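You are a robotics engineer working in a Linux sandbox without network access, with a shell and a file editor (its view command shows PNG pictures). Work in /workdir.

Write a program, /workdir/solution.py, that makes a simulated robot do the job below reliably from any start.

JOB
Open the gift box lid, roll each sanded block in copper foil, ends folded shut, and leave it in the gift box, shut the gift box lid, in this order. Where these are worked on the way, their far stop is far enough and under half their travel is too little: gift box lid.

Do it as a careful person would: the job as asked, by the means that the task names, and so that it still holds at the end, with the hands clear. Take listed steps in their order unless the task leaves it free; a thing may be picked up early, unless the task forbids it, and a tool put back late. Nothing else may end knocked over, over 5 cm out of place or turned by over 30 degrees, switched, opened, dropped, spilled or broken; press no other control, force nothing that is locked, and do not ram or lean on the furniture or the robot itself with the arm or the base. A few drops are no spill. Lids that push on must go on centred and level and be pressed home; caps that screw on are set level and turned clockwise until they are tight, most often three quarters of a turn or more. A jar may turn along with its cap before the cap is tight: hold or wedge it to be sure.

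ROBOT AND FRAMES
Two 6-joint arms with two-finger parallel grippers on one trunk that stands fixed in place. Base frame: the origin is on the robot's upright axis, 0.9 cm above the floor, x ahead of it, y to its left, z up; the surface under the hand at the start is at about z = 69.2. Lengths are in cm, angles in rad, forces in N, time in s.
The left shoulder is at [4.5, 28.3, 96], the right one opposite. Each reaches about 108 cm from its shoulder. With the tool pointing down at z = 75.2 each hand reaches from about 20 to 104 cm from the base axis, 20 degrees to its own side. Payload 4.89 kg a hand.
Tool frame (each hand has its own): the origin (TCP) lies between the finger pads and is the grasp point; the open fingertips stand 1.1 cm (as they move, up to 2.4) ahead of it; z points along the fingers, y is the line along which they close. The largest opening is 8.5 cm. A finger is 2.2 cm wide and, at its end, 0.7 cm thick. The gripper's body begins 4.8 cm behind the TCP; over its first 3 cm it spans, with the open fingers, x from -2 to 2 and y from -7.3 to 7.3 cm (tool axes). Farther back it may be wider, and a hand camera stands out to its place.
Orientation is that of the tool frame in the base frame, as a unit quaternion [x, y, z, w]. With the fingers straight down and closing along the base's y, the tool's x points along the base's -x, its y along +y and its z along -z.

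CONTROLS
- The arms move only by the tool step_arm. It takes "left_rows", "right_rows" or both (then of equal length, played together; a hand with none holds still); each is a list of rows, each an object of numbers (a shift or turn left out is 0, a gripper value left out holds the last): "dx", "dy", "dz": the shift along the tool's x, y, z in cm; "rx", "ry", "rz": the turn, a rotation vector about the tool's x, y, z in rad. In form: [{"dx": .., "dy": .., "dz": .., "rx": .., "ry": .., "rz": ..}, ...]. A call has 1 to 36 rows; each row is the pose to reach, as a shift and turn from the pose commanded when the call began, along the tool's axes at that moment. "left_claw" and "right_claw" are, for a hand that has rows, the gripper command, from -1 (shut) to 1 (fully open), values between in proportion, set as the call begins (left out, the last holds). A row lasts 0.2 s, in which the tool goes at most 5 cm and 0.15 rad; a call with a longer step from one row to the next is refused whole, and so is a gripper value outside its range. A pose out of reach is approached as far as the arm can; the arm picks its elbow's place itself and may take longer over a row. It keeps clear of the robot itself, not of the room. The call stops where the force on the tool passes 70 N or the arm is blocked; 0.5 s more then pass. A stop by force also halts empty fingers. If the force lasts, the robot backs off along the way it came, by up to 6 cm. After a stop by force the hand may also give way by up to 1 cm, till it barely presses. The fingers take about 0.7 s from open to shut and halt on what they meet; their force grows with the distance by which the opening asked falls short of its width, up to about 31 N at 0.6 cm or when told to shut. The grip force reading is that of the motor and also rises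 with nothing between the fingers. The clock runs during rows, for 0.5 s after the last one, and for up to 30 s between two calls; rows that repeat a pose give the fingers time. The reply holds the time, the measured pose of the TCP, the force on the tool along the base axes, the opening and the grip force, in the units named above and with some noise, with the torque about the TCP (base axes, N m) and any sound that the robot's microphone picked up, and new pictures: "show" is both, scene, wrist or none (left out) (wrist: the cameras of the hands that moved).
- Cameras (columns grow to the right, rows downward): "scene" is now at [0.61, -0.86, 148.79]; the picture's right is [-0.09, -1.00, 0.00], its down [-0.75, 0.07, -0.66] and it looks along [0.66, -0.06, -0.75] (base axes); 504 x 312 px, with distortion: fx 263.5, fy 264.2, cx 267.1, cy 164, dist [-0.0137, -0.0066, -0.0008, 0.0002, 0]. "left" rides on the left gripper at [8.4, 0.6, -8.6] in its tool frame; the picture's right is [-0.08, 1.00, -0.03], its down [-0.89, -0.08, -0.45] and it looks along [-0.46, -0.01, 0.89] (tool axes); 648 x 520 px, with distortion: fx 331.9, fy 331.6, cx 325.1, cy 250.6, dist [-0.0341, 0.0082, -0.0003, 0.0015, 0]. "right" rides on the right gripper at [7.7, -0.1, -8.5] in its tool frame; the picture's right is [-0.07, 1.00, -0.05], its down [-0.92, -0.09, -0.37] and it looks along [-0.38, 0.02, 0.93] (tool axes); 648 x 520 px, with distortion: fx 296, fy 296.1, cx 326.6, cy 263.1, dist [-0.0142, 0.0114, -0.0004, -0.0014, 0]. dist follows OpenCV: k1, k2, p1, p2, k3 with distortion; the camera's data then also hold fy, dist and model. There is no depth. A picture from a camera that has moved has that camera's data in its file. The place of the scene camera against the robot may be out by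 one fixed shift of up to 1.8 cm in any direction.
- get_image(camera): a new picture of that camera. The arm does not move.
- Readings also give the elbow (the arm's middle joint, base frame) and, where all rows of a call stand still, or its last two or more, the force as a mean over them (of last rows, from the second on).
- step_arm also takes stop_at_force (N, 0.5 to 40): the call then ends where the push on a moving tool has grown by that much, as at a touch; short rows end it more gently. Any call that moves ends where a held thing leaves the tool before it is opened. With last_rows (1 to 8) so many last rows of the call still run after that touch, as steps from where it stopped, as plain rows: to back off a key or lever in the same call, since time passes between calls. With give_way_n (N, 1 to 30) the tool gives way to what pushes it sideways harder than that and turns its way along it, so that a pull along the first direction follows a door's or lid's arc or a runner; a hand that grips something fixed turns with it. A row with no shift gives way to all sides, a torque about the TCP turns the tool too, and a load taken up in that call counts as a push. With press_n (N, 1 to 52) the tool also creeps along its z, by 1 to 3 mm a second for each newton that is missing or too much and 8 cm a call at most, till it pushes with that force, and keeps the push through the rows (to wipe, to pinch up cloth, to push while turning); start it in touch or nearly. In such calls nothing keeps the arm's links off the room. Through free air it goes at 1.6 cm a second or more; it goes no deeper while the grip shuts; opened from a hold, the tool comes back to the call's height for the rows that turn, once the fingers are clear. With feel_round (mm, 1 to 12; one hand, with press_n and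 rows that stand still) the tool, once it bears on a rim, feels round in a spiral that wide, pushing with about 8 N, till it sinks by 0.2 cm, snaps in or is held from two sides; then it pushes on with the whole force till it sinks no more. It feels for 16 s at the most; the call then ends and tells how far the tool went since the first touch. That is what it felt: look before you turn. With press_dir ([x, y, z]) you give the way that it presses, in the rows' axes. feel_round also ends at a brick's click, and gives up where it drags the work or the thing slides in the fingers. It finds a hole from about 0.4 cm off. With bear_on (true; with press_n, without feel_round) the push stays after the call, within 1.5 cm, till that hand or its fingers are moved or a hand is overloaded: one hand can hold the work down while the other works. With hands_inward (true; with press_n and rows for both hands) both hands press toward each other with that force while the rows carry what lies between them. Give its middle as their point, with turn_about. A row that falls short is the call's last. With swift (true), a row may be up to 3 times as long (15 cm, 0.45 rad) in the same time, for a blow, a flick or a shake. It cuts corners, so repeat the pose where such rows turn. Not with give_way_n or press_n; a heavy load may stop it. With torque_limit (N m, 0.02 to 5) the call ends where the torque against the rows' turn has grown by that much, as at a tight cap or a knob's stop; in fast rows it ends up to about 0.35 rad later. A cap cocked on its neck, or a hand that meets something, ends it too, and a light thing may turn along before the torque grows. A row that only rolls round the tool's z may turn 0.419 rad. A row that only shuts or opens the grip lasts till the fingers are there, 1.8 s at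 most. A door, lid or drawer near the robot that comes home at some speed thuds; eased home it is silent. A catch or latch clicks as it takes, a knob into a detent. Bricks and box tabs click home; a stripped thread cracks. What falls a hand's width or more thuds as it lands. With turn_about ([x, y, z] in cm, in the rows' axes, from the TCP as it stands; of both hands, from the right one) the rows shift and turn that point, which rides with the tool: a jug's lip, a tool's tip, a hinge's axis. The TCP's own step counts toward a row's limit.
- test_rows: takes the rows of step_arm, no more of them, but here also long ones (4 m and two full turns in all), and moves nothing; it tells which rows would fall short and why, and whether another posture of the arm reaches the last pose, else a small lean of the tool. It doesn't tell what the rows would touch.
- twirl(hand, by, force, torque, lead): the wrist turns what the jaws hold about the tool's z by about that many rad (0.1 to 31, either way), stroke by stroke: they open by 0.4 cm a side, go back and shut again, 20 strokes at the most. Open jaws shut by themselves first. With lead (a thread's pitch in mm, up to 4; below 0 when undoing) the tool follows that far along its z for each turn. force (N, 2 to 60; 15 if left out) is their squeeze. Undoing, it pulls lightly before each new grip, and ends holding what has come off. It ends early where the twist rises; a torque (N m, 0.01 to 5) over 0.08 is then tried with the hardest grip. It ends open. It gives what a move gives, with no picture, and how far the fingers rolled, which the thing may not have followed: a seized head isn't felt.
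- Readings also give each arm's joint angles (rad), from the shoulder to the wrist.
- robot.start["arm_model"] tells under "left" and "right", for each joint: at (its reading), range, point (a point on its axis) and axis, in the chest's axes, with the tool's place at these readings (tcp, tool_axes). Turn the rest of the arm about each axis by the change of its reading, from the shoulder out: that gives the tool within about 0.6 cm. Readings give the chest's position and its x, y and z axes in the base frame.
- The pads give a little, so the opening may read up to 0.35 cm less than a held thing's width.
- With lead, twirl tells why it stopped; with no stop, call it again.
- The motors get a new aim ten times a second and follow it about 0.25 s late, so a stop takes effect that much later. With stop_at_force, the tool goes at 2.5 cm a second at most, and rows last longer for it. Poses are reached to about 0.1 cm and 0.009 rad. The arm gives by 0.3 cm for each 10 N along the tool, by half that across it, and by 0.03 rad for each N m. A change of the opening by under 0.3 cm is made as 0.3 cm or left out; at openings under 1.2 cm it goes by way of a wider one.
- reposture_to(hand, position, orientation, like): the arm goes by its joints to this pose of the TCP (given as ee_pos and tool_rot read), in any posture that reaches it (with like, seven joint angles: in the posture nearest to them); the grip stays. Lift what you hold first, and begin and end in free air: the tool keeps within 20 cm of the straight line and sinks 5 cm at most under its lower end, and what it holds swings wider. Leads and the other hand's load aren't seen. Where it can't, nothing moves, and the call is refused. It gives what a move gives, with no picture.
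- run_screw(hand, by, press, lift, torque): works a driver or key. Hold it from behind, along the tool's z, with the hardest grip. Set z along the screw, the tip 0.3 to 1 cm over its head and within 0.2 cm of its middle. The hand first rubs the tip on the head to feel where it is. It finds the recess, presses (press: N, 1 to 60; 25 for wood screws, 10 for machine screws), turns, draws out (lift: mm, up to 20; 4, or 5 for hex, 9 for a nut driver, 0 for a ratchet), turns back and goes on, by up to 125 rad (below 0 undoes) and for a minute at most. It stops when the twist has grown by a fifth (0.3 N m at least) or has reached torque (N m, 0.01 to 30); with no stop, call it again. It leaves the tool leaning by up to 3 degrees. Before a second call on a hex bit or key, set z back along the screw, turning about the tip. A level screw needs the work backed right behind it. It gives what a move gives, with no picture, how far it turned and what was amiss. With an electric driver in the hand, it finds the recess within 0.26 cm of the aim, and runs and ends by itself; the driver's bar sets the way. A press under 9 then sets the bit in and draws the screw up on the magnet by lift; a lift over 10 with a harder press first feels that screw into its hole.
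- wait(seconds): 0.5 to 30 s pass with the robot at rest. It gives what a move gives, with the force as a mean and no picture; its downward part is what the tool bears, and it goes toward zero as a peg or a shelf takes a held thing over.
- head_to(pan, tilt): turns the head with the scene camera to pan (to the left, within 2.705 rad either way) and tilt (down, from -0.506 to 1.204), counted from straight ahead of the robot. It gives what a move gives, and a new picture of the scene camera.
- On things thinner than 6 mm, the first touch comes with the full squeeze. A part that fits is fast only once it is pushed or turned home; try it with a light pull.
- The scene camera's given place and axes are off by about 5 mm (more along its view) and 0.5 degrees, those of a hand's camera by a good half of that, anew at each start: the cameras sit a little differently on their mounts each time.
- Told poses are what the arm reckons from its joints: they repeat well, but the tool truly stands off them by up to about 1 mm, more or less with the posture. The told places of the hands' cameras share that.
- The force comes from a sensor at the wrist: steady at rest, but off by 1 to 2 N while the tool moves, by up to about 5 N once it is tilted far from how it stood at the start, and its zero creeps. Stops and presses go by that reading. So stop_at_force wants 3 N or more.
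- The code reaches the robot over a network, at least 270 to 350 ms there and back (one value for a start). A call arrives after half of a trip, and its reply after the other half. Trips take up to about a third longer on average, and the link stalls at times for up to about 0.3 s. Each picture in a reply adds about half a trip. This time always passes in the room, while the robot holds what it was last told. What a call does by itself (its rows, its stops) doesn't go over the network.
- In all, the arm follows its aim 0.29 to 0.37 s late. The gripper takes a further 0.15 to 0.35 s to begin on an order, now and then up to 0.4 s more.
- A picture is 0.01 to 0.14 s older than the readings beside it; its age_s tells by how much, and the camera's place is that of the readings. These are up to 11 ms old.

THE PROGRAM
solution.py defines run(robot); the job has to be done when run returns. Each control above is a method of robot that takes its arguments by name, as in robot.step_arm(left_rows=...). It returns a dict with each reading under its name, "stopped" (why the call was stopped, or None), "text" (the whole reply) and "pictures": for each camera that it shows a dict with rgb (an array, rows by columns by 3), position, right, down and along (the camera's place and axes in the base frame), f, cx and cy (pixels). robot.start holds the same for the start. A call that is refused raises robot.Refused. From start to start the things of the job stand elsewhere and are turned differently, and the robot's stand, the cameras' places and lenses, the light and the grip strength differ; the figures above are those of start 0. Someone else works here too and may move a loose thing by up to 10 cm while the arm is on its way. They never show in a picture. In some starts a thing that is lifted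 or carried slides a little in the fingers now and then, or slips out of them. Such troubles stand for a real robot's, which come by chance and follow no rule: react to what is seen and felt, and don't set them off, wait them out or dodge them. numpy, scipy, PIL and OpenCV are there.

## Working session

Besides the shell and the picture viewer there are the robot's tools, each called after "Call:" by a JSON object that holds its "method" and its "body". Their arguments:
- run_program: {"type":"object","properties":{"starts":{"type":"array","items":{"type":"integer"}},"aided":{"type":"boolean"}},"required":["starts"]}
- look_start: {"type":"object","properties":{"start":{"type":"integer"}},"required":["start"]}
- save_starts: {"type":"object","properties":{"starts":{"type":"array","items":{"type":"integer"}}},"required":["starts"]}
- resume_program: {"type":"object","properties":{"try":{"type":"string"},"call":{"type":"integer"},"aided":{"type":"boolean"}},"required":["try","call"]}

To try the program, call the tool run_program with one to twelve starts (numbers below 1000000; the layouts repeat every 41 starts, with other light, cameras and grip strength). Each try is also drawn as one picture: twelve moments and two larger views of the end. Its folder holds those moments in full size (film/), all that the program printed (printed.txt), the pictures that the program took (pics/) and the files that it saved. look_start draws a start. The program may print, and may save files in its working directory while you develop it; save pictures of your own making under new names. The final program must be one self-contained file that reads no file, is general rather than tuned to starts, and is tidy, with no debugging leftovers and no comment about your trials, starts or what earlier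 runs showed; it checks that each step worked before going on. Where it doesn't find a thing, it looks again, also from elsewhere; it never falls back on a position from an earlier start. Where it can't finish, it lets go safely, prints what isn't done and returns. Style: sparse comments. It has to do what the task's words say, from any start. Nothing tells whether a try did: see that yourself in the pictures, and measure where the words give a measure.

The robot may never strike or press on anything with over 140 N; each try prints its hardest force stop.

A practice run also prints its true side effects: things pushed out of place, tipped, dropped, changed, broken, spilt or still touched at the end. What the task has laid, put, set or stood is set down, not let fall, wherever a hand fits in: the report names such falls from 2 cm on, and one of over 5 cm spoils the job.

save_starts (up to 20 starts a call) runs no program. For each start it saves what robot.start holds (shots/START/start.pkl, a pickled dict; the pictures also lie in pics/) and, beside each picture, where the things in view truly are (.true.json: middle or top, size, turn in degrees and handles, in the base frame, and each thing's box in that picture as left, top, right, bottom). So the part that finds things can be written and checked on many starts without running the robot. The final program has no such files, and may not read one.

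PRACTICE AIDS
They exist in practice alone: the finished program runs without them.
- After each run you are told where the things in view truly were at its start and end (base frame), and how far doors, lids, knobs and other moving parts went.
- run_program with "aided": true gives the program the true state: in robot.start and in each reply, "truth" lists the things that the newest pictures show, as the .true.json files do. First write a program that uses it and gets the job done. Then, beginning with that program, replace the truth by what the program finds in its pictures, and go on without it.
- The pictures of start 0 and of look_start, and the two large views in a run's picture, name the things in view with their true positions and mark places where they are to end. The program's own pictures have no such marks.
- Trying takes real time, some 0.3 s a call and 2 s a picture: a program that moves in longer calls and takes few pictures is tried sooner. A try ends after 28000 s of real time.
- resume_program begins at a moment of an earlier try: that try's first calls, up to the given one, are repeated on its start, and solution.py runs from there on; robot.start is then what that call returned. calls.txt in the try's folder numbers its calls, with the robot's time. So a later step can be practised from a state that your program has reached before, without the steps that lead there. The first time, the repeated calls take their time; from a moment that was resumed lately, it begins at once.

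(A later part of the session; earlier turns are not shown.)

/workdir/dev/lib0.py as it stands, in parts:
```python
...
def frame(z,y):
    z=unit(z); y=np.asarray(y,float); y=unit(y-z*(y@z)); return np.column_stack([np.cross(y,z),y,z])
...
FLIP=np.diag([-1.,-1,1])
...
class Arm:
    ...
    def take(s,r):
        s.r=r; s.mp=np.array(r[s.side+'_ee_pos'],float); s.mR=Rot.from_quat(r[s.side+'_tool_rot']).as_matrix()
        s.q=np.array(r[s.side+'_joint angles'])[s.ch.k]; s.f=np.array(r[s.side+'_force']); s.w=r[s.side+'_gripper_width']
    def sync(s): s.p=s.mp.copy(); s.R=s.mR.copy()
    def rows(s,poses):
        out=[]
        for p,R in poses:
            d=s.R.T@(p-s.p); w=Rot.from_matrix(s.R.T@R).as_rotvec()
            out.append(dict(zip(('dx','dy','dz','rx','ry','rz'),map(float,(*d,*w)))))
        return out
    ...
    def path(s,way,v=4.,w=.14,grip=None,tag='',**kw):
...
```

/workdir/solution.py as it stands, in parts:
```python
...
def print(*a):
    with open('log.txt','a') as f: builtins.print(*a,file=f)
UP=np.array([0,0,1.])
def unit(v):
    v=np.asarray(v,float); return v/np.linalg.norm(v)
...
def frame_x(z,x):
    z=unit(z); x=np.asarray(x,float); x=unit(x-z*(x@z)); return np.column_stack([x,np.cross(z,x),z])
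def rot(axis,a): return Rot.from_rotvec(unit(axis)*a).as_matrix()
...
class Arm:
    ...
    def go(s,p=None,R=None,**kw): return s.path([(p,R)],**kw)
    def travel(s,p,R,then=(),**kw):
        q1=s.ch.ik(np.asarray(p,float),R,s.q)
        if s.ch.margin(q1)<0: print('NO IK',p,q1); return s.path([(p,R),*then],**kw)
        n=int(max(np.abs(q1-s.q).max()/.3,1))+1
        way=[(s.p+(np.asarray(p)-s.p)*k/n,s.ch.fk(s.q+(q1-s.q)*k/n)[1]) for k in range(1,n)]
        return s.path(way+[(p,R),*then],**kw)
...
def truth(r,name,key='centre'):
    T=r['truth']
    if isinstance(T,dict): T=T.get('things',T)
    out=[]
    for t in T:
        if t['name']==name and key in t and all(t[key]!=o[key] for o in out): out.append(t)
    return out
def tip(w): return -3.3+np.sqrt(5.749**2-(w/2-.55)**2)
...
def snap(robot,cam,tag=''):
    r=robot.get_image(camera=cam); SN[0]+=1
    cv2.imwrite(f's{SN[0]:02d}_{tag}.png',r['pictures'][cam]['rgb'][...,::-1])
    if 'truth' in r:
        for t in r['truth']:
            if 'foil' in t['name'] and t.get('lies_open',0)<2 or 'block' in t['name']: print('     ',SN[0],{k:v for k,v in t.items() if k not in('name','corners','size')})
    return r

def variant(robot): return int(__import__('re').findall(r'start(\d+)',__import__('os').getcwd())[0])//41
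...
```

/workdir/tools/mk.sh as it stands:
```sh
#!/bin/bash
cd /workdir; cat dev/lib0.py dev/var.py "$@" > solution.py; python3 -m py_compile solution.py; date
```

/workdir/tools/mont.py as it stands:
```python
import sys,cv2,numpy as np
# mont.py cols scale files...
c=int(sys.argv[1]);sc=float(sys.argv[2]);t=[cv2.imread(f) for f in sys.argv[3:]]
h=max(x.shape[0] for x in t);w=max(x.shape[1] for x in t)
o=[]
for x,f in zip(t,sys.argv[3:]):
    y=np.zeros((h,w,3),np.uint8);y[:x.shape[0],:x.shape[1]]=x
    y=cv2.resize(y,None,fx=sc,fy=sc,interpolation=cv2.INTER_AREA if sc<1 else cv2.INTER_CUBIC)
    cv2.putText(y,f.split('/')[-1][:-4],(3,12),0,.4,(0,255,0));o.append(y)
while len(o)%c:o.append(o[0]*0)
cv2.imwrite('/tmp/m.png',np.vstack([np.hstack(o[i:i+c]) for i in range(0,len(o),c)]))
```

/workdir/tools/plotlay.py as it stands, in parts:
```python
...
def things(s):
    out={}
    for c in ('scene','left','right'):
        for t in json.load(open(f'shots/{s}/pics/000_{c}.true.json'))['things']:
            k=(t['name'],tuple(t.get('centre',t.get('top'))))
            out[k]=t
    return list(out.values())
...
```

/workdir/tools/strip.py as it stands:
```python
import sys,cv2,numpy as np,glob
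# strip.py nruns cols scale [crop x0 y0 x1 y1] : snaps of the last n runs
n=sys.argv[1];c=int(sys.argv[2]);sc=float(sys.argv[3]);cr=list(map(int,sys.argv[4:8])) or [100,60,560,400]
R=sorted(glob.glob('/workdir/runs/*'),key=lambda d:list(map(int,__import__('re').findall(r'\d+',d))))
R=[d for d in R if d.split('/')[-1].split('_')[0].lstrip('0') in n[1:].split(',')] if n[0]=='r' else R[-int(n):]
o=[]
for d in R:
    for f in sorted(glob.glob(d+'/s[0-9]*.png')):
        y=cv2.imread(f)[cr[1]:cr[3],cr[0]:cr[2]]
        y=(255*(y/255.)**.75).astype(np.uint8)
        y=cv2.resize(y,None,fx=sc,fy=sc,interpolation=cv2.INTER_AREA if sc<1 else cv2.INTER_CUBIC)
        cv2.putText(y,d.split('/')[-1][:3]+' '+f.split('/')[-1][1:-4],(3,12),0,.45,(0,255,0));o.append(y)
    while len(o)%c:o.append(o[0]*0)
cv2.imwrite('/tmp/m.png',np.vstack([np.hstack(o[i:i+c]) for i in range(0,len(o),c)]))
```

Call:
{"method": "run_program", "body": {"starts": [4,45,86,127], "aided": true}}

```text
start 4: the program ran to its end; ended at 37 s after 16 calls; force stops 0; side effects: none; picture: runs/009_start4/film.png
truly, at the start (base frame, cm): gift box lid middle [87.2, 4.2, 75.5], turned to -0.0 degrees (shut 0.0, open 175.0); gift box top [87.3, 4.1, 70.4], turned -137.0 degrees; copper foil sheet middle [57.5, 11.1, 70.2], its own corners [[48.7, 20.3, 70.4], [49.4, 1.3, 70.4], [66.3, 1.9, 70.4], [65.7, 20.9, 70.4]], 100% lying open; copper foil sheet middle [58.3, -11.9, 70.2], its own corners [[49.5, -2.7, 70.4], [50.1, -21.7, 70.4], [67.1, -21.1, 70.4], [66.5, -2.1, 70.4]], 100% lying open; sanded block middle [71.2, 23.3, 71.0], turned 109.0 degrees; sanded block middle [73.6, -19.3, 71.0], turned -28.0 degrees
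truly, at the end (base frame, cm): gift box lid middle [87.2, 4.2, 75.5], turned to -0.0 degrees (shut 0.0, open 175.0); gift box top [87.3, 4.1, 70.4], turned -137.0 degrees; copper foil sheet middle [57.3, 11.1, 70.2], its own corners [[48.3, 20.1, 70.5], [49.3, 1.2, 70.5], [66.2, 2.0, 70.4], [65.2, 21.0, 70.4]], 100% lying open; copper foil sheet middle [58.3, -11.9, 70.2], its own corners [[49.5, -2.7, 70.4], [50.1, -21.7, 70.4], [67.1, -21.1, 70.4], [66.5, -2.1, 70.4]], 100% lying open; sanded block middle [55.7, 10.9, 71.5], turned 97.0 degrees; sanded block middle [73.6, -19.3, 71.0], turned -28.0 degrees; gift box middle [87.1, 4.3, 72.5], turned -137.0 degrees
truly, parts that move: gift box lid turns from 0 (shut) to 175 (open) degrees: -0 at the start, -0 to -0 on the way, -0 at the end

start 45: the program ran to its end; ended at 41 s after 16 calls; force stops 0; side effects: none; picture: runs/009_start45/film.png
truly, at the start (base frame, cm): gift box lid middle [87.2, 4.2, 75.5], turned to -0.0 degrees (shut 0.0, open 175.0); gift box top [87.3, 4.1, 70.4], turned -137.0 degrees; copper foil sheet middle [57.5, 11.1, 70.2], its own corners [[48.7, 20.3, 70.4], [49.4, 1.3, 70.4], [66.3, 1.9, 70.4], [65.7, 20.9, 70.4]], 100% lying open; copper foil sheet middle [58.3, -11.9, 70.2], its own corners [[49.5, -2.7, 70.4], [50.1, -21.7, 70.4], [67.1, -21.1, 70.4], [66.5, -2.1, 70.4]], 100% lying open; sanded block middle [71.2, 23.3, 71.0], turned 109.0 degrees; sanded block middle [73.6, -19.3, 71.0], turned -28.0 degrees
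truly, at the end (base frame, cm): gift box lid middle [87.2, 4.2, 75.5], turned to -0.0 degrees (shut 0.0, open 175.0); gift box top [87.3, 4.1, 70.4], turned -137.0 degrees; copper foil sheet middle [58.2, 11.1, 70.3], its own corners [[54.8, 20.5, 70.3], [55.6, 1.6, 70.3], [66.3, 1.8, 70.5], [65.7, 20.8, 70.5]], 84% lying open; copper foil sheet middle [58.3, -11.9, 70.2], its own corners [[49.5, -2.7, 70.4], [50.1, -21.7, 70.4], [67.1, -21.1, 70.4], [66.5, -2.1, 70.4]], 100% lying open; sanded block middle [56.6, 11.0, 71.0], turned 92.0 degrees; sanded block middle [73.6, -19.3, 71.0], turned -28.0 degrees; gift box middle [87.1, 4.3, 72.5], turned -137.0 degrees
truly, parts that move: gift box lid turns from 0 (shut) to 175 (open) degrees: -0 at the start, -0 to -0 on the way, -0 at the end

start 86: the program ran to its end; ended at 36 s after 16 calls; force stops 0; side effects: none; picture: runs/009_start86/film.png
truly, at the start (base frame, cm): gift box lid middle [87.2, 4.2, 75.5], turned to -0.0 degrees (shut 0.0, open 175.0); gift box top [87.3, 4.1, 70.4], turned -137.0 degrees; copper foil sheet middle [57.5, 11.1, 70.2], its own corners [[48.7, 20.3, 70.4], [49.4, 1.3, 70.4], [66.3, 1.9, 70.4], [65.7, 20.9, 70.4]], 100% lying open; copper foil sheet middle [58.3, -11.9, 70.2], its own corners [[49.5, -2.7, 70.4], [50.1, -21.7, 70.4], [67.1, -21.1, 70.4], [66.5, -2.1, 70.4]], 100% lying open; sanded block middle [71.2, 23.3, 71.0], turned 109.0 degrees; sanded block middle [73.6, -19.3, 71.0], turned -28.0 degrees
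truly, at the end (base frame, cm): gift box lid middle [87.2, 4.2, 75.5], turned to -0.0 degrees (shut 0.0, open 175.0); gift box top [87.3, 4.1, 70.4], turned -137.0 degrees; copper foil sheet middle [56.5, 11.0, 70.2], its own corners [[47.2, 19.6, 70.5], [49.0, 0.7, 70.5], [65.8, 2.3, 70.4], [64.1, 21.2, 70.4]], 100% lying open; copper foil sheet middle [58.3, -11.9, 70.2], its own corners [[49.5, -2.7, 70.4], [50.1, -21.7, 70.4], [67.1, -21.1, 70.4], [66.5, -2.1, 70.4]], 100% lying open; sanded block middle [57.2, 11.0, 71.5], turned 91.0 degrees; sanded block middle [73.6, -19.3, 71.0], turned -28.0 degrees; gift box middle [87.1, 4.3, 72.5], turned -137.0 degrees
truly, parts that move: gift box lid turns from 0 (shut) to 175 (open) degrees: -0 at the start, -0 to -0 on the way, -0 at the end

start 127: the program ran to its end; ended at 41 s after 16 calls; force stops 0; side effects: none; picture: runs/009_start127/film.png
truly, at the start (base frame, cm): gift box lid middle [87.2, 4.2, 75.5], turned to -0.0 degrees (shut 0.0, open 175.0); gift box top [87.3, 4.1, 70.4], turned -137.0 degrees; copper foil sheet middle [57.5, 11.1, 70.2], its own corners [[48.7, 20.3, 70.4], [49.4, 1.3, 70.4], [66.3, 1.9, 70.4], [65.7, 20.9, 70.4]], 100% lying open; copper foil sheet middle [58.3, -11.9, 70.2], its own corners [[49.5, -2.7, 70.4], [50.1, -21.7, 70.4], [67.1, -21.1, 70.4], [66.5, -2.1, 70.4]], 100% lying open; sanded block middle [71.2, 23.3, 71.0], turned 109.0 degrees; sanded block middle [73.6, -19.3, 71.0], turned -28.0 degrees
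truly, at the end (base frame, cm): gift box lid middle [87.2, 4.2, 75.5], turned to -0.0 degrees (shut 0.0, open 175.0); gift box top [87.3, 4.1, 70.4], turned -137.0 degrees; copper foil sheet middle [57.6, 11.1, 70.2], its own corners [[48.9, 20.3, 70.4], [49.5, 1.3, 70.4], [66.4, 1.9, 70.4], [65.8, 20.9, 70.4]], 100% lying open; copper foil sheet middle [58.3, -11.9, 70.2], its own corners [[49.5, -2.7, 70.4], [50.1, -21.7, 70.4], [67.1, -21.1, 70.4], [66.5, -2.1, 70.4]], 100% lying open; sanded block middle [56.8, 11.0, 71.0], turned 92.0 degrees; sanded block middle [73.6, -19.3, 71.0], turned -28.0 degrees; gift box middle [87.1, 4.3, 72.5], turned -137.0 degrees
truly, parts that move: gift box lid turns from 0 (shut) to 175 (open) degrees: -0 at the start, -0 to -0 on the way, -0 at the end
```

```bash
cd /workdir; python3 tools/strip.py 4 4 .9 100 50 560 400; grep -h table runs/009*/log.txt
```

```text
table 70.12988625147031
table 70.06736939860696
table 70.09988625147031
table 70.08736939860697
```

View /tmp/m.png

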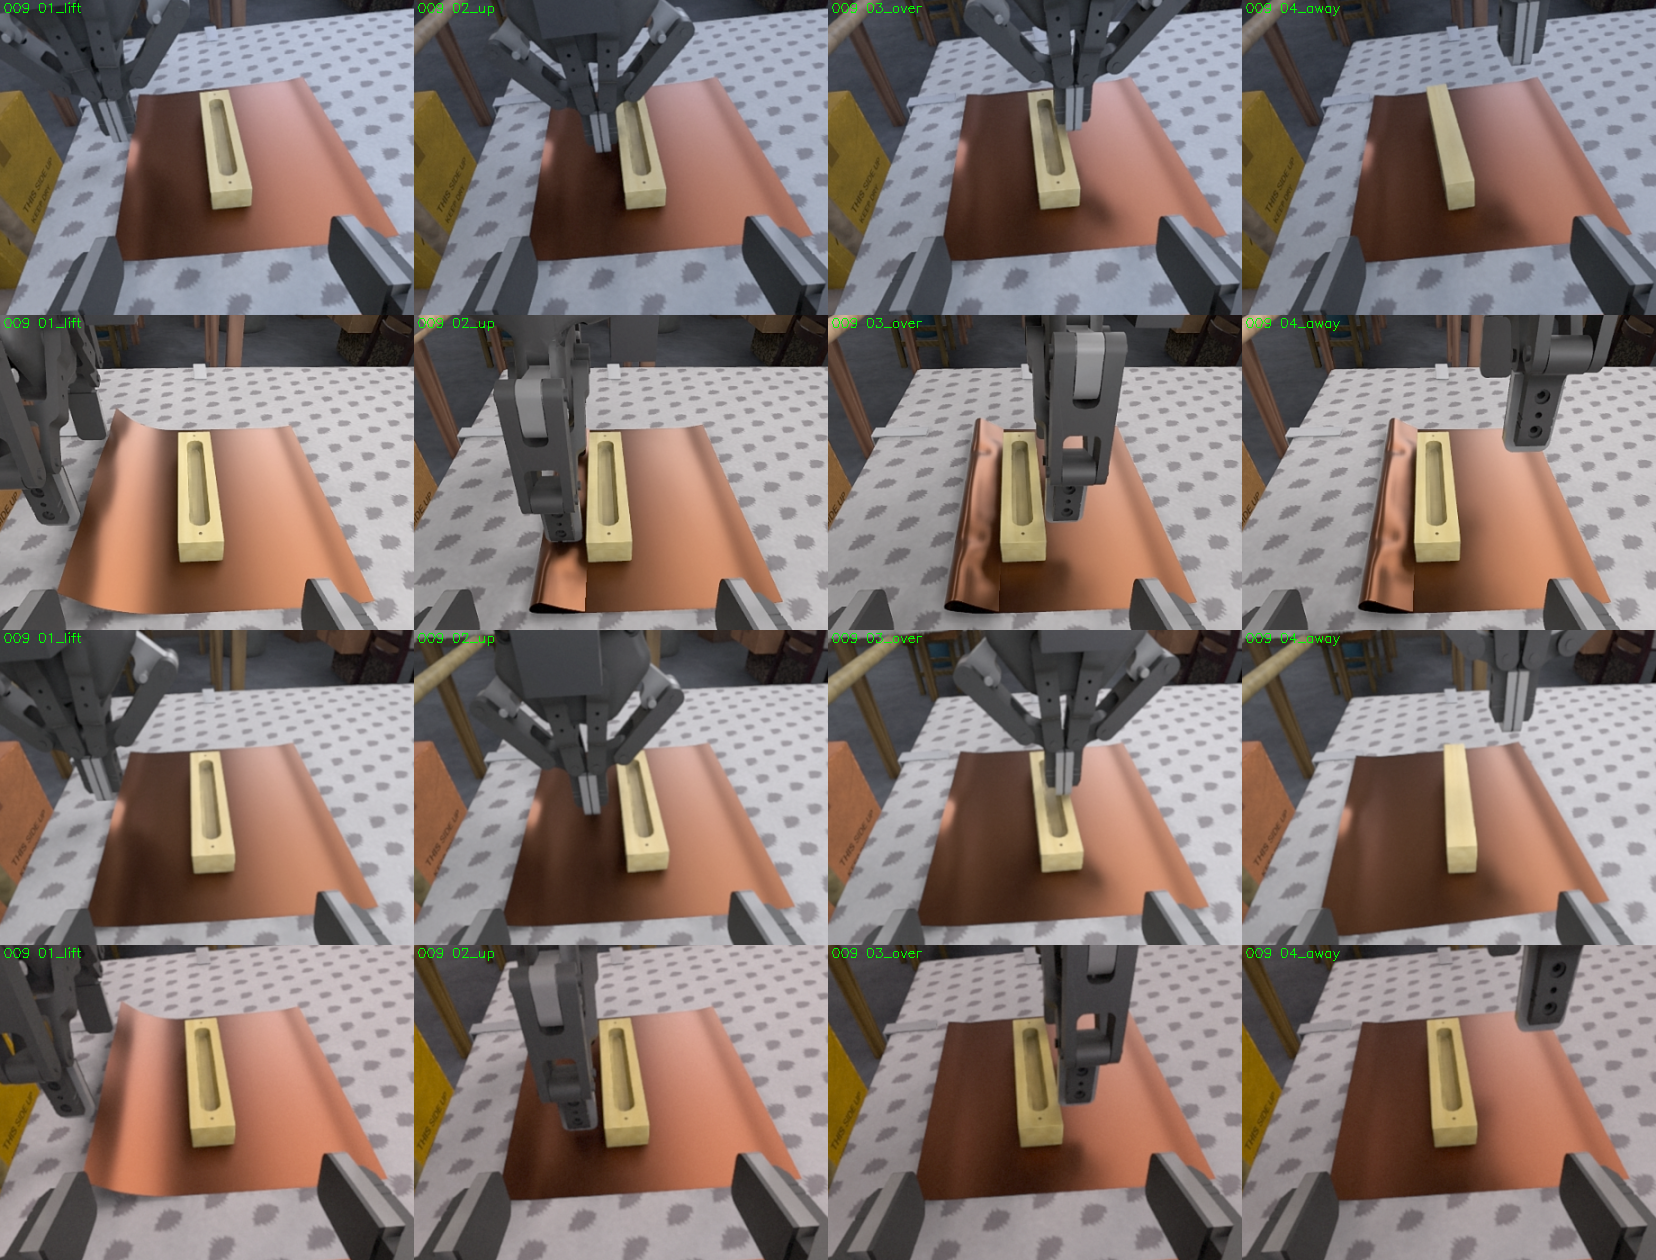

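```bash
cd /workdir
cat > dev/e5.py <<'E'
def run(robot):
    V=variant(robot)
    L=Arm(robot,'left');R=Arm(robot,'right')
    lid=truth(robot.start,'gift box lid')[0]
    h=np.array(lid['handles'][0]);pv=np.array(lid['pivot']);f=unit((h-pv)*[1,1,0]);a=np.cross(f,UP)
    print(h,pv,f,a)
    def cam(A,target,frm,dist,elev,tag):
        d=unit(np.array([*unit(frm[:2])*np.cos(elev),np.sin(elev)]))
        Q=frame_x(-d,UP)@rot([0,1,0],.1)
        p=target+d*dist-Q@[8.1,0,-8.5]
        A.travel(p+UP*10,Q,[(p,None)]);snap(robot,A.side,tag);A.go(p+UP*12)
    if V==0:
        R.go([50,-40,100])
        cam(L,h+a*9,a+f*.05,13,.75,'frontL')
        cam(L,pv+a*9,a,13,.75,'backL')
        cam(L,h+a*6,f,13,.8,'front')
    else:
        R.go([50,-40,100])
        cam(L,h+a*6,f,11.5,1.55,'ftop')
        cam(L,pv+a*6,f,11.5,1.55,'btop')
        cam(L,(h+pv)/2,f,19,1.55,'top')
E
tools/mk.sh dev/e5.py
```

```text
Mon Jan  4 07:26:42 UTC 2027
```

Call:
{"method": "run_program", "body": {"starts": [20,61], "aided": true}}

```text
start 20: the program ran to its end; ended at 28 s after 11 calls; force stops 0; side effects: none; picture: runs/010_start20/film.png
truly, at the start (base frame, cm): gift box lid middle [71.9, 6.6, 75.3], turned to -0.0 degrees (shut 0.0, open 175.0); gift box top [72.0, 6.6, 70.2], turned -83.0 degrees; copper foil sheet middle [49.5, 20.6, 70.0], its own corners [[40.7, 29.8, 70.2], [41.3, 10.8, 70.2], [58.2, 11.4, 70.2], [57.6, 30.4, 70.2]], 100% lying open; copper foil sheet middle [50.3, -2.4, 70.0], its own corners [[41.5, 6.9, 70.2], [42.1, -12.1, 70.2], [59.1, -11.6, 70.2], [58.4, 7.4, 70.2]], 100% lying open; sanded block middle [55.8, 35.5, 70.8], turned -14.0 degrees; sanded block middle [65.9, -14.5, 70.8], turned 0.0 degrees
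truly, at the end (base frame, cm): gift box lid middle [71.9, 6.6, 75.3], turned to -0.0 degrees (shut 0.0, open 175.0); gift box top [72.0, 6.6, 70.2], turned -83.0 degrees; copper foil sheet middle [49.5, 20.6, 70.0], its own corners [[40.7, 29.8, 70.2], [41.3, 10.8, 70.2], [58.2, 11.4, 70.2], [57.6, 30.4, 70.2]], 100% lying open; copper foil sheet middle [50.3, -2.4, 70.0], its own corners [[41.5, 6.9, 70.2], [42.1, -12.1, 70.2], [59.1, -11.6, 70.2], [58.4, 7.4, 70.2]], 100% lying open; sanded block middle [65.9, -14.5, 70.8], turned 0.0 degrees; gift box middle [71.8, 6.6, 72.3], turned -83.0 degrees
truly, parts that move: gift box lid turns from 0 (shut) to 175 (open) degrees: -0 at the start, -0 to -0 on the way, -0 at the end

start 61: the program ran to its end; ended at 21 s after 10 calls; force stops 0; side effects: none; picture: runs/010_start61/film.png
truly, at the start (base frame, cm): gift box lid middle [71.9, 6.6, 75.3], turned to -0.0 degrees (shut 0.0, open 175.0); gift box top [72.0, 6.6, 70.2], turned -83.0 degrees; copper foil sheet middle [49.5, 20.6, 70.0], its own corners [[40.7, 29.8, 70.2], [41.3, 10.8, 70.2], [58.2, 11.4, 70.2], [57.6, 30.4, 70.2]], 100% lying open; copper foil sheet middle [50.3, -2.4, 70.0], its own corners [[41.5, 6.9, 70.2], [42.1, -12.1, 70.2], [59.1, -11.6, 70.2], [58.4, 7.4, 70.2]], 100% lying open; sanded block middle [55.8, 35.5, 70.8], turned -14.0 degrees; sanded block middle [65.9, -14.5, 70.8], turned 0.0 degrees; gift box middle [71.8, 6.6, 72.3], turned -83.0 degrees
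truly, at the end (base frame, cm): gift box lid middle [71.9, 6.6, 75.3], turned to -0.0 degrees (shut 0.0, open 175.0); gift box top [72.0, 6.6, 70.2], turned -83.0 degrees; copper foil sheet middle [49.5, 20.6, 70.0], its own corners [[40.7, 29.8, 70.2], [41.3, 10.8, 70.2], [58.2, 11.4, 70.2], [57.6, 30.4, 70.2]], 100% lying open; copper foil sheet middle [50.3, -2.4, 70.0], its own corners [[41.5, 6.9, 70.2], [42.1, -12.1, 70.2], [59.1, -11.6, 70.2], [58.4, 7.4, 70.2]], 100% lying open; sanded block middle [55.8, 35.5, 70.8], turned -14.0 degrees; sanded block middle [65.9, -14.5, 70.8], turned 0.0 degrees; gift box middle [71.8, 6.6, 72.3], turned -83.0 degrees
truly, parts that move: gift box lid turns from 0 (shut) to 175 (open) degrees: -0 at the start, -0 to -0 on the way, -0 at the end
```

```bash
cd /workdir; python3 tools/mont.py 3 1 runs/010*/s0*.png
```

```text
(no output)
```

View /tmp/m.png

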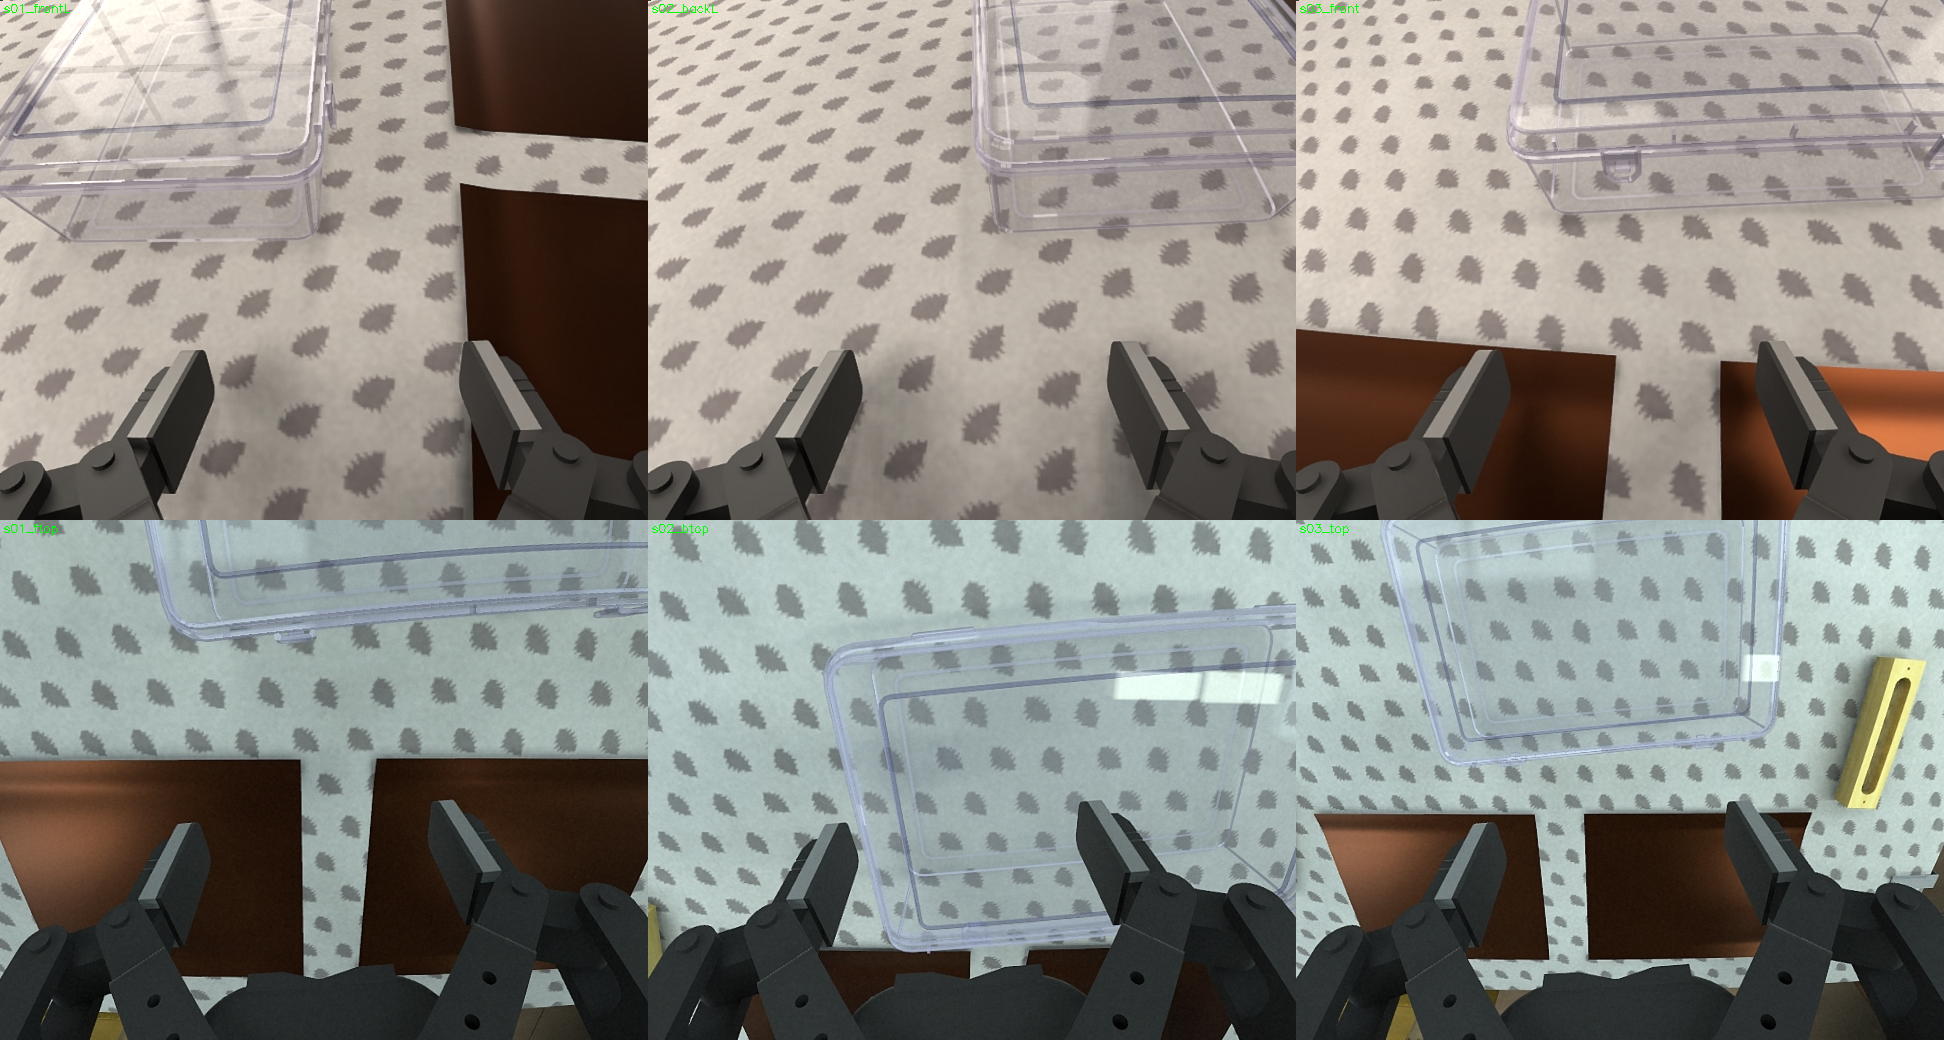

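```bash
cd /workdir; cat > dev/e6.py <<'E'
def run(robot):
    V=variant(robot)
    L=Arm(robot,'left');R=Arm(robot,'right')
    def state(r):
        lid=truth(r,'gift box lid')[0]
        h=np.array(lid['handles'][0]);pv=np.array(lid['pivot']);ax=unit(lid['axis']);f=np.cross(UP,ax)
        return pv,f,np.cross(f,UP),lid['now']
    pv,f,a,_=state(robot.start);z0=pv[2]-4.67
    R.go([50,-40,100])
    def stick(x,z,s=0,lean=.6):
        Q=frame(-UP*np.cos(lean)-f*np.sin(lean),-f)
        return pv*[1,1,0]+f*x+a*s+UP*(z0+z)-Q@[0,.7,2.42],Q
    if V==0:
        L.travel(*stick(17,12),grip=0)
        for s,z in [(0,2.5),(0,3.8),(0,4.3),(0,4.8),(0,5.3),(0,5.8),(6.3,2.5),(6.3,3.8),(6.3,4.5)]:
            L.path([stick(15.5,z,s),stick(14.3,z,s)],v=2);L.path([stick(12.9,z,s)],v=.25)
            c=L.mp+L.mR@[0,.7,2.42]
            pv,f,a,now=state(L.r);print('PROBE',s,z,round((c-pv)@f,2),now,pv,L.f)
    else:
        s={1:0,2:6.3,3:0}[V]; z={1:3.6,2:2.6,3:5.0}[V]
        L.travel(*stick(17,12,s),grip=0)
        L.path([stick(15.5,z,s),stick(14.3,z,s)],v=2);L.path([stick(13.1,z,s)],v=.25)
        for k in range(1,8):
            L.path([stick(13.1-.12*k,z+.6*k,s)],v=.2);print('LIFT',state(L.r),L.f)
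        L.path([stick(18,9,s)],v=1);print('LIFT',state(L.r),L.f)
E
tools/mk.sh dev/e6.py
```

```text
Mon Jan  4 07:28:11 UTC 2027
```

Call:
{"method": "run_program", "body": {"starts": [20,61,102,143], "aided": true}}

```text
start 20: the program ran to its end; ended at 41 s after 20 calls; force stops 0; side effects: roll box lid is still touched; picture: runs/011_start20/film.png
truly, at the start (base frame, cm): gift box lid middle [71.9, 6.6, 75.3], turned to -0.0 degrees (shut 0.0, open 175.0); gift box top [72.0, 6.6, 70.2], turned -83.0 degrees; copper foil sheet middle [49.5, 20.6, 70.0], its own corners [[40.7, 29.8, 70.2], [41.3, 10.8, 70.2], [58.2, 11.4, 70.2], [57.6, 30.4, 70.2]], 100% lying open; copper foil sheet middle [50.3, -2.4, 70.0], its own corners [[41.5, 6.9, 70.2], [42.1, -12.1, 70.2], [59.1, -11.6, 70.2], [58.4, 7.4, 70.2]], 100% lying open; sanded block middle [55.8, 35.5, 70.8], turned -14.0 degrees; sanded block middle [65.9, -14.5, 70.8], turned 0.0 degrees
truly, at the end (base frame, cm): gift box lid middle [78.6, 7.2, 75.3], turned to -0.0 degrees (shut 0.0, open 175.0); gift box top [78.7, 7.2, 70.2], turned -90.0 degrees; copper foil sheet middle [49.5, 20.6, 70.0], its own corners [[40.7, 29.8, 70.2], [41.3, 10.8, 70.2], [58.2, 11.4, 70.2], [57.6, 30.4, 70.2]], 100% lying open; copper foil sheet middle [50.3, -2.4, 70.0], its own corners [[41.5, 6.9, 70.2], [42.1, -12.1, 70.2], [59.1, -11.6, 70.2], [58.4, 7.4, 70.2]], 100% lying open; sanded block middle [55.8, 35.5, 70.8], turned -14.0 degrees; sanded block middle [65.9, -14.5, 70.8], turned 0.0 degrees; gift box middle [78.5, 7.2, 72.3], turned -90.0 degrees
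truly, parts that move: gift box lid turns from 0 (shut) to 175 (open) degrees: -0 at the start, -0 to -0 on the way, -0 at the end

start 61: the program ran to its end; ended at 25 s after 12 calls; force stops 0; side effects: none; picture: runs/011_start61/film.png
truly, at the start (base frame, cm): gift box lid middle [71.9, 6.6, 75.3], turned to -0.0 degrees (shut 0.0, open 175.0); gift box top [72.0, 6.6, 70.2], turned -83.0 degrees; copper foil sheet middle [49.5, 20.6, 70.0], its own corners [[40.7, 29.8, 70.2], [41.3, 10.8, 70.2], [58.2, 11.4, 70.2], [57.6, 30.4, 70.2]], 100% lying open; copper foil sheet middle [50.3, -2.4, 70.0], its own corners [[41.5, 6.9, 70.2], [42.1, -12.1, 70.2], [59.1, -11.6, 70.2], [58.4, 7.4, 70.2]], 100% lying open; sanded block middle [55.8, 35.5, 70.8], turned -14.0 degrees; sanded block middle [65.9, -14.5, 70.8], turned 0.0 degrees; gift box middle [71.8, 6.6, 72.3], turned -83.0 degrees
truly, at the end (base frame, cm): gift box lid middle [72.8, 6.7, 75.3], turned to -0.0 degrees (shut 0.0, open 175.0); gift box top [72.9, 6.7, 70.2], turned -82.0 degrees; copper foil sheet middle [49.5, 20.6, 70.0], its own corners [[40.7, 29.8, 70.2], [41.3, 10.8, 70.2], [58.2, 11.4, 70.2], [57.6, 30.4, 70.2]], 100% lying open; copper foil sheet middle [50.3, -2.4, 70.0], its own corners [[41.5, 6.9, 70.2], [42.1, -12.1, 70.2], [59.1, -11.6, 70.2], [58.4, 7.4, 70.2]], 100% lying open; sanded block middle [55.8, 35.5, 70.8], turned -14.0 degrees; sanded block middle [65.9, -14.5, 70.8], turned 0.0 degrees; gift box middle [72.7, 6.7, 72.3], turned -82.0 degrees
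truly, parts that move: gift box lid turns from 0 (shut) to 175 (open) degrees: -0 at the start, -0 to -0 on the way, -0 at the end

start 102: the program ran to its end; ended at 25 s after 12 calls; force stops 0; side effects: none; picture: runs/011_start102/film.png
truly, at the start (base frame, cm): gift box lid middle [71.9, 6.6, 75.3], turned to -0.0 degrees (shut 0.0, open 175.0); gift box top [72.0, 6.6, 70.2], turned -83.0 degrees; copper foil sheet middle [49.5, 20.6, 70.0], its own corners [[40.7, 29.8, 70.2], [41.3, 10.8, 70.2], [58.2, 11.4, 70.2], [57.6, 30.4, 70.2]], 100% lying open; copper foil sheet middle [50.3, -2.4, 70.0], its own corners [[41.5, 6.9, 70.2], [42.1, -12.1, 70.2], [59.1, -11.6, 70.2], [58.4, 7.4, 70.2]], 100% lying open; sanded block middle [55.8, 35.5, 70.8], turned -14.0 degrees; sanded block middle [65.9, -14.5, 70.8], turned 0.0 degrees
truly, at the end (base frame, cm): gift box lid middle [73.1, 6.6, 75.3], turned to -0.0 degrees (shut 0.0, open 175.0); gift box top [73.2, 6.6, 70.2], turned -86.0 degrees; copper foil sheet middle [49.5, 20.6, 70.0], its own corners [[40.7, 29.8, 70.2], [41.3, 10.8, 70.2], [58.2, 11.4, 70.2], [57.6, 30.4, 70.2]], 100% lying open; copper foil sheet middle [50.3, -2.4, 70.0], its own corners [[41.5, 6.9, 70.2], [42.1, -12.1, 70.2], [59.1, -11.6, 70.2], [58.4, 7.4, 70.2]], 100% lying open; sanded block middle [55.8, 35.5, 70.8], turned -14.0 degrees; sanded block middle [65.9, -14.5, 70.8], turned 0.0 degrees; gift box middle [73.0, 6.6, 72.3], turned -86.0 degrees
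truly, parts that move: gift box lid turns from 0 (shut) to 175 (open) degrees: -0 at the start, -0 to -0 on the way, -0 at the end

start 143: the program ran to its end; ended at 26 s after 12 calls; force stops 0; side effects: none; picture: runs/011_start143/film.png
truly, at the start (base frame, cm): gift box lid middle [71.9, 6.6, 75.3], turned to -0.0 degrees (shut 0.0, open 175.0); gift box top [72.0, 6.6, 70.2], turned -83.0 degrees; copper foil sheet middle [49.5, 20.6, 70.0], its own corners [[40.7, 29.8, 70.2], [41.3, 10.8, 70.2], [58.2, 11.4, 70.2], [57.6, 30.4, 70.2]], 100% lying open; copper foil sheet middle [50.3, -2.4, 70.0], its own corners [[41.5, 6.9, 70.2], [42.1, -12.1, 70.2], [59.1, -11.6, 70.2], [58.4, 7.4, 70.2]], 100% lying open; sanded block middle [55.8, 35.5, 70.8], turned -14.0 degrees; sanded block middle [65.9, -14.5, 70.8], turned 0.0 degrees; gift box middle [71.8, 6.6, 72.3], turned -83.0 degrees
truly, at the end (base frame, cm): gift box lid middle [72.4, 6.7, 75.3], turned to -0.0 degrees (shut 0.0, open 175.0); gift box top [72.5, 6.7, 70.2], turned -82.0 degrees; copper foil sheet middle [49.5, 20.6, 70.0], its own corners [[40.7, 29.8, 70.2], [41.3, 10.8, 70.2], [58.2, 11.4, 70.2], [57.6, 30.4, 70.2]], 100% lying open; copper foil sheet middle [50.3, -2.4, 70.0], its own corners [[41.5, 6.9, 70.2], [42.1, -12.1, 70.2], [59.1, -11.6, 70.2], [58.4, 7.4, 70.2]], 100% lying open; sanded block middle [55.8, 35.5, 70.8], turned -14.0 degrees; sanded block middle [65.9, -14.5, 70.8], turned 0.0 degrees; gift box middle [72.3, 6.7, 72.3], turned -82.0 degrees
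truly, parts that move: gift box lid turns from 0 (shut) to 175 (open) degrees: -0 at the start, -0 to -0 on the way, -0 at the end
```

```bash
cd /workdir; for s in 20 61 102 143; do grep -hE 'PROBE|LIFT|ound' runs/011_start$s/log.txt | sed 's/array//g; s/, (\[.*\]), (\[[^)]*\]),/ /' | cut -c1-150; echo; done
```

```text
PROBE 0 2.5 13.54 -0.0 [79.5  7.7 74.6] [-1.5 -0.7  1.8]
PROBE 0 3.8 13.67 -0.0 [80.3  7.8 74.6] [-2.3 -1.1  1.6]
PROBE 0 4.3 13.68 -0.0 [81.1  7.9 74.6] [-1.6 -1.4  2.2]
PROBE 0 4.8 13.55 -0.0 [81.8  8.  74.6] [-1.5 -1.2  1.6]
PROBE 0 5.3 13.49 -0.0 [82.4  8.1 74.6] [-1.6 -1.1  2.1]
PROBE 0 5.8 13.17 -0.0 [82.7  8.1 74.6] [-2.8 -0.8  3.1]
PROBE 6.3 2.5 14.06 -0.0 [83.7  8.  74.6] [-2.1 -0.8  1.6]
PROBE 6.3 3.8 14.09 -0.0 [84.7  7.5 74.6] [-2.  -0.8  2.1]
PROBE 6.3 4.5 14.01 -0.0 [85.6  7.2 74.6] [-2.  -1.2  1.3]

LIFT (([79.7,  7.6, 74.6])  -0.0) [ 4.5  1.7 -2.9]
LIFT (([79.8,  7.6, 74.6])  -0.0) [ 4.1  1.8 -2.8]
LIFT (([79.8,  7.6, 74.6])  -0.0) [ 4.1  0.9 -2.4]
LIFT (([79.8,  7.6, 74.6])  -0.0) [ 4.3  1.3 -3.2]
LIFT (([79.8,  7.6, 74.6])  -0.0) [ 4.1  2.1 -2.9]
LIFT (([79.8,  7.6, 74.6])  -0.0) [ 4.3  1.6 -2.8]
LIFT (([79.8,  7.6, 74.6])  -0.0) [ 4.1  1.5 -2.9]
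LIFT (([79.8,  7.6, 74.6])  -0.0) [ 4.2  1.8 -3.2]

LIFT (([79.9,  7.2, 74.6])  -0.0) [-0.2 -1.4  0.4]
LIFT (([79.9,  7.1, 74.6])  -0.0) [-0.2 -1.1  1. ]
LIFT (([80. ,  7.1, 74.6])  -0.0) [-0.5 -0.6  0.8]
LIFT (([80.1,  7.1, 74.6])  -0.0) [-0.7 -1.3  0.4]
LIFT (([80.1,  7.1, 74.6])  -0.0) [-0.4 -1.3  0.4]
LIFT (([80.1,  7.1, 74.6])  -0.0) [-0.6 -1.6  0.6]
LIFT (([80.1,  7.1, 74.6])  -0.0) [-0.9 -1.1  0.2]
LIFT (([80.1,  7.1, 74.6])  -0.0) [ 0.3 -1.   0.7]

LIFT (([79.4,  7.6, 74.6])  -0.0) [ 0.8  0.1 -1.1]
LIFT (([79.4,  7.6, 74.6])  -0.0) [ 0.4 -0.3 -1.4]
LIFT (([79.4,  7.6, 74.6])  -0.0) [ 0.2  0.  -0.9]
LIFT (([79.4,  7.6, 74.6])  -0.0) [ 0.1 -0.7 -0.6]
LIFT (([79.4,  7.6, 74.6])  -0.0) [ 0.7 -0.8 -0.7]
LIFT (([79.4,  7.6, 74.6])  -0.0) [ 0.2  0.1 -1. ]
LIFT (([79.4,  7.6, 74.6])  -0.0) [ 0.3 -0.3 -1.6]
LIFT (([79.4,  7.6, 74.6])  -0.0) [ 0.9  0.6 -0.5]
```

```bash
cd /workdir; cat >> dev/lib0.py <<'E'
def both(L,R,wl,wr,**kw):
    n=max(len(wl),len(wr));wl=wl+[wl[-1]]*(n-len(wl));wr=wr+[wr[-1]]*(n-len(wr))
    for i in range(0,n,36):
        a,b=wl[i:i+36],wr[i:i+36]
        r=L.robot.step_arm(**{L.side+'_rows':L.rows(a),R.side+'_rows':R.rows(b)},**kw)
        for A,w in((L,a),(R,b)):
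            A.take(r)
            if r['stopped'] or np.linalg.norm(A.mp-w[-1][0])>1.5: A.sync();print('   TEXT',[l for l in r['text'].split('\n') if not l.startswith(('left_','right_','chest','head','time'))])
            else: A.p,A.R=w[-1]
            print(f"[{r['time_s']:.1f}] both {A.side} p={A.mp} err={np.round(A.mp-w[-1][0],2)} f={A.f} w={A.w} stop={(r['stopped'] or '')[:90]}")
        if r['stopped']: break
    return r
E
cat > dev/e7.py <<'E'
def run(robot):
    V=variant(robot)
    L=Arm(robot,'left');R=Arm(robot,'right')
    def state(r):
        lid=truth(r,'gift box lid')[0]
        h=np.array(lid['handles'][0]);pv=np.array(lid['pivot']);ax=unit(lid['axis']);f=np.cross(UP,ax)
        return pv,f,np.cross(f,UP),lid['now']
    def rep():
        lid=truth(L.r,'gift box lid')[0];print('LIFT',lid['now'],lid['handles'],lid['pivot'],L.f,[l for l in L.r['text'].split('\n') if not l.startswith(('left','right','chest','head','time'))])
    pv,f,a,_=state(robot.start);z0=pv[2]-4.67
    P=lambda x,z,s=0:pv*[1,1,0]+f*x+a*s+UP*(z0+z)
    def stick(x,z,s=0,lean=.6,d=f,flip=False):
        Q=frame(-UP*np.cos(lean)-d*np.sin(lean),-d)
        return P(x,z,s)-Q@[0,.7,2.42],Q@FLIP if flip else Q
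    if V<3:
        R.travel(*stick(-3,12,0,.5,-f),[stick(-3,3,0,.5,-f)],grip=0)
        R.path([stick(.7,3,0,.5,-f)],v=.5)
        pv,f,a,_=state(R.r);print('LIFT back',(R.mp+R.mR@[0,.7,2.42]-pv)@f)
        s={0:0,1:0,2:6.3}[V]; z={0:5.1,1:5.1,2:2.4}[V];F={0:4,1:10,2:4}[V]
        L.travel(*stick(17,12,s),grip=0)
        L.path([stick(15.5,z,s),stick(14.6,z,s)],v=2);rep();L.path([stick(12,z,s)],v=.08,stop_at_force=F);rep()
        x=(L.mp+L.mR@[0,.7,2.42]-pv)@f;print('LIFT x',x)
        x-=F*.04
        for k in range(0,8):
            L.path([stick(x-(.5*k)**2/27,z+.5*k,s)],v=.15);rep()
        L.path([stick(18,9,s)],v=1);rep()
    else:
        R.go([50,-40,100])
        L.travel(*stick(17,12),grip=0)
        for s,z in [(6.3,1.),(-6.3,1.7),(6.3,2.2),(-6.3,2.7),(6.3,5.),(-6.3,5.5),(3.5,3),(-8.3,3)]:
            L.path([stick(16.5,z,s,.75),stick(14.8,z,s,.75)],v=2);L.path([stick(13.2,z,s,.75)],v=.15)
            c=L.mp+L.mR@[0,.7,2.42]
            pv,f,a,now=state(L.r);print('PROBE',s,z,round((c-pv)@f,2),now,pv,f)
E
tools/mk.sh dev/e7.py
```

```text
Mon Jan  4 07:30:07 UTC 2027
```

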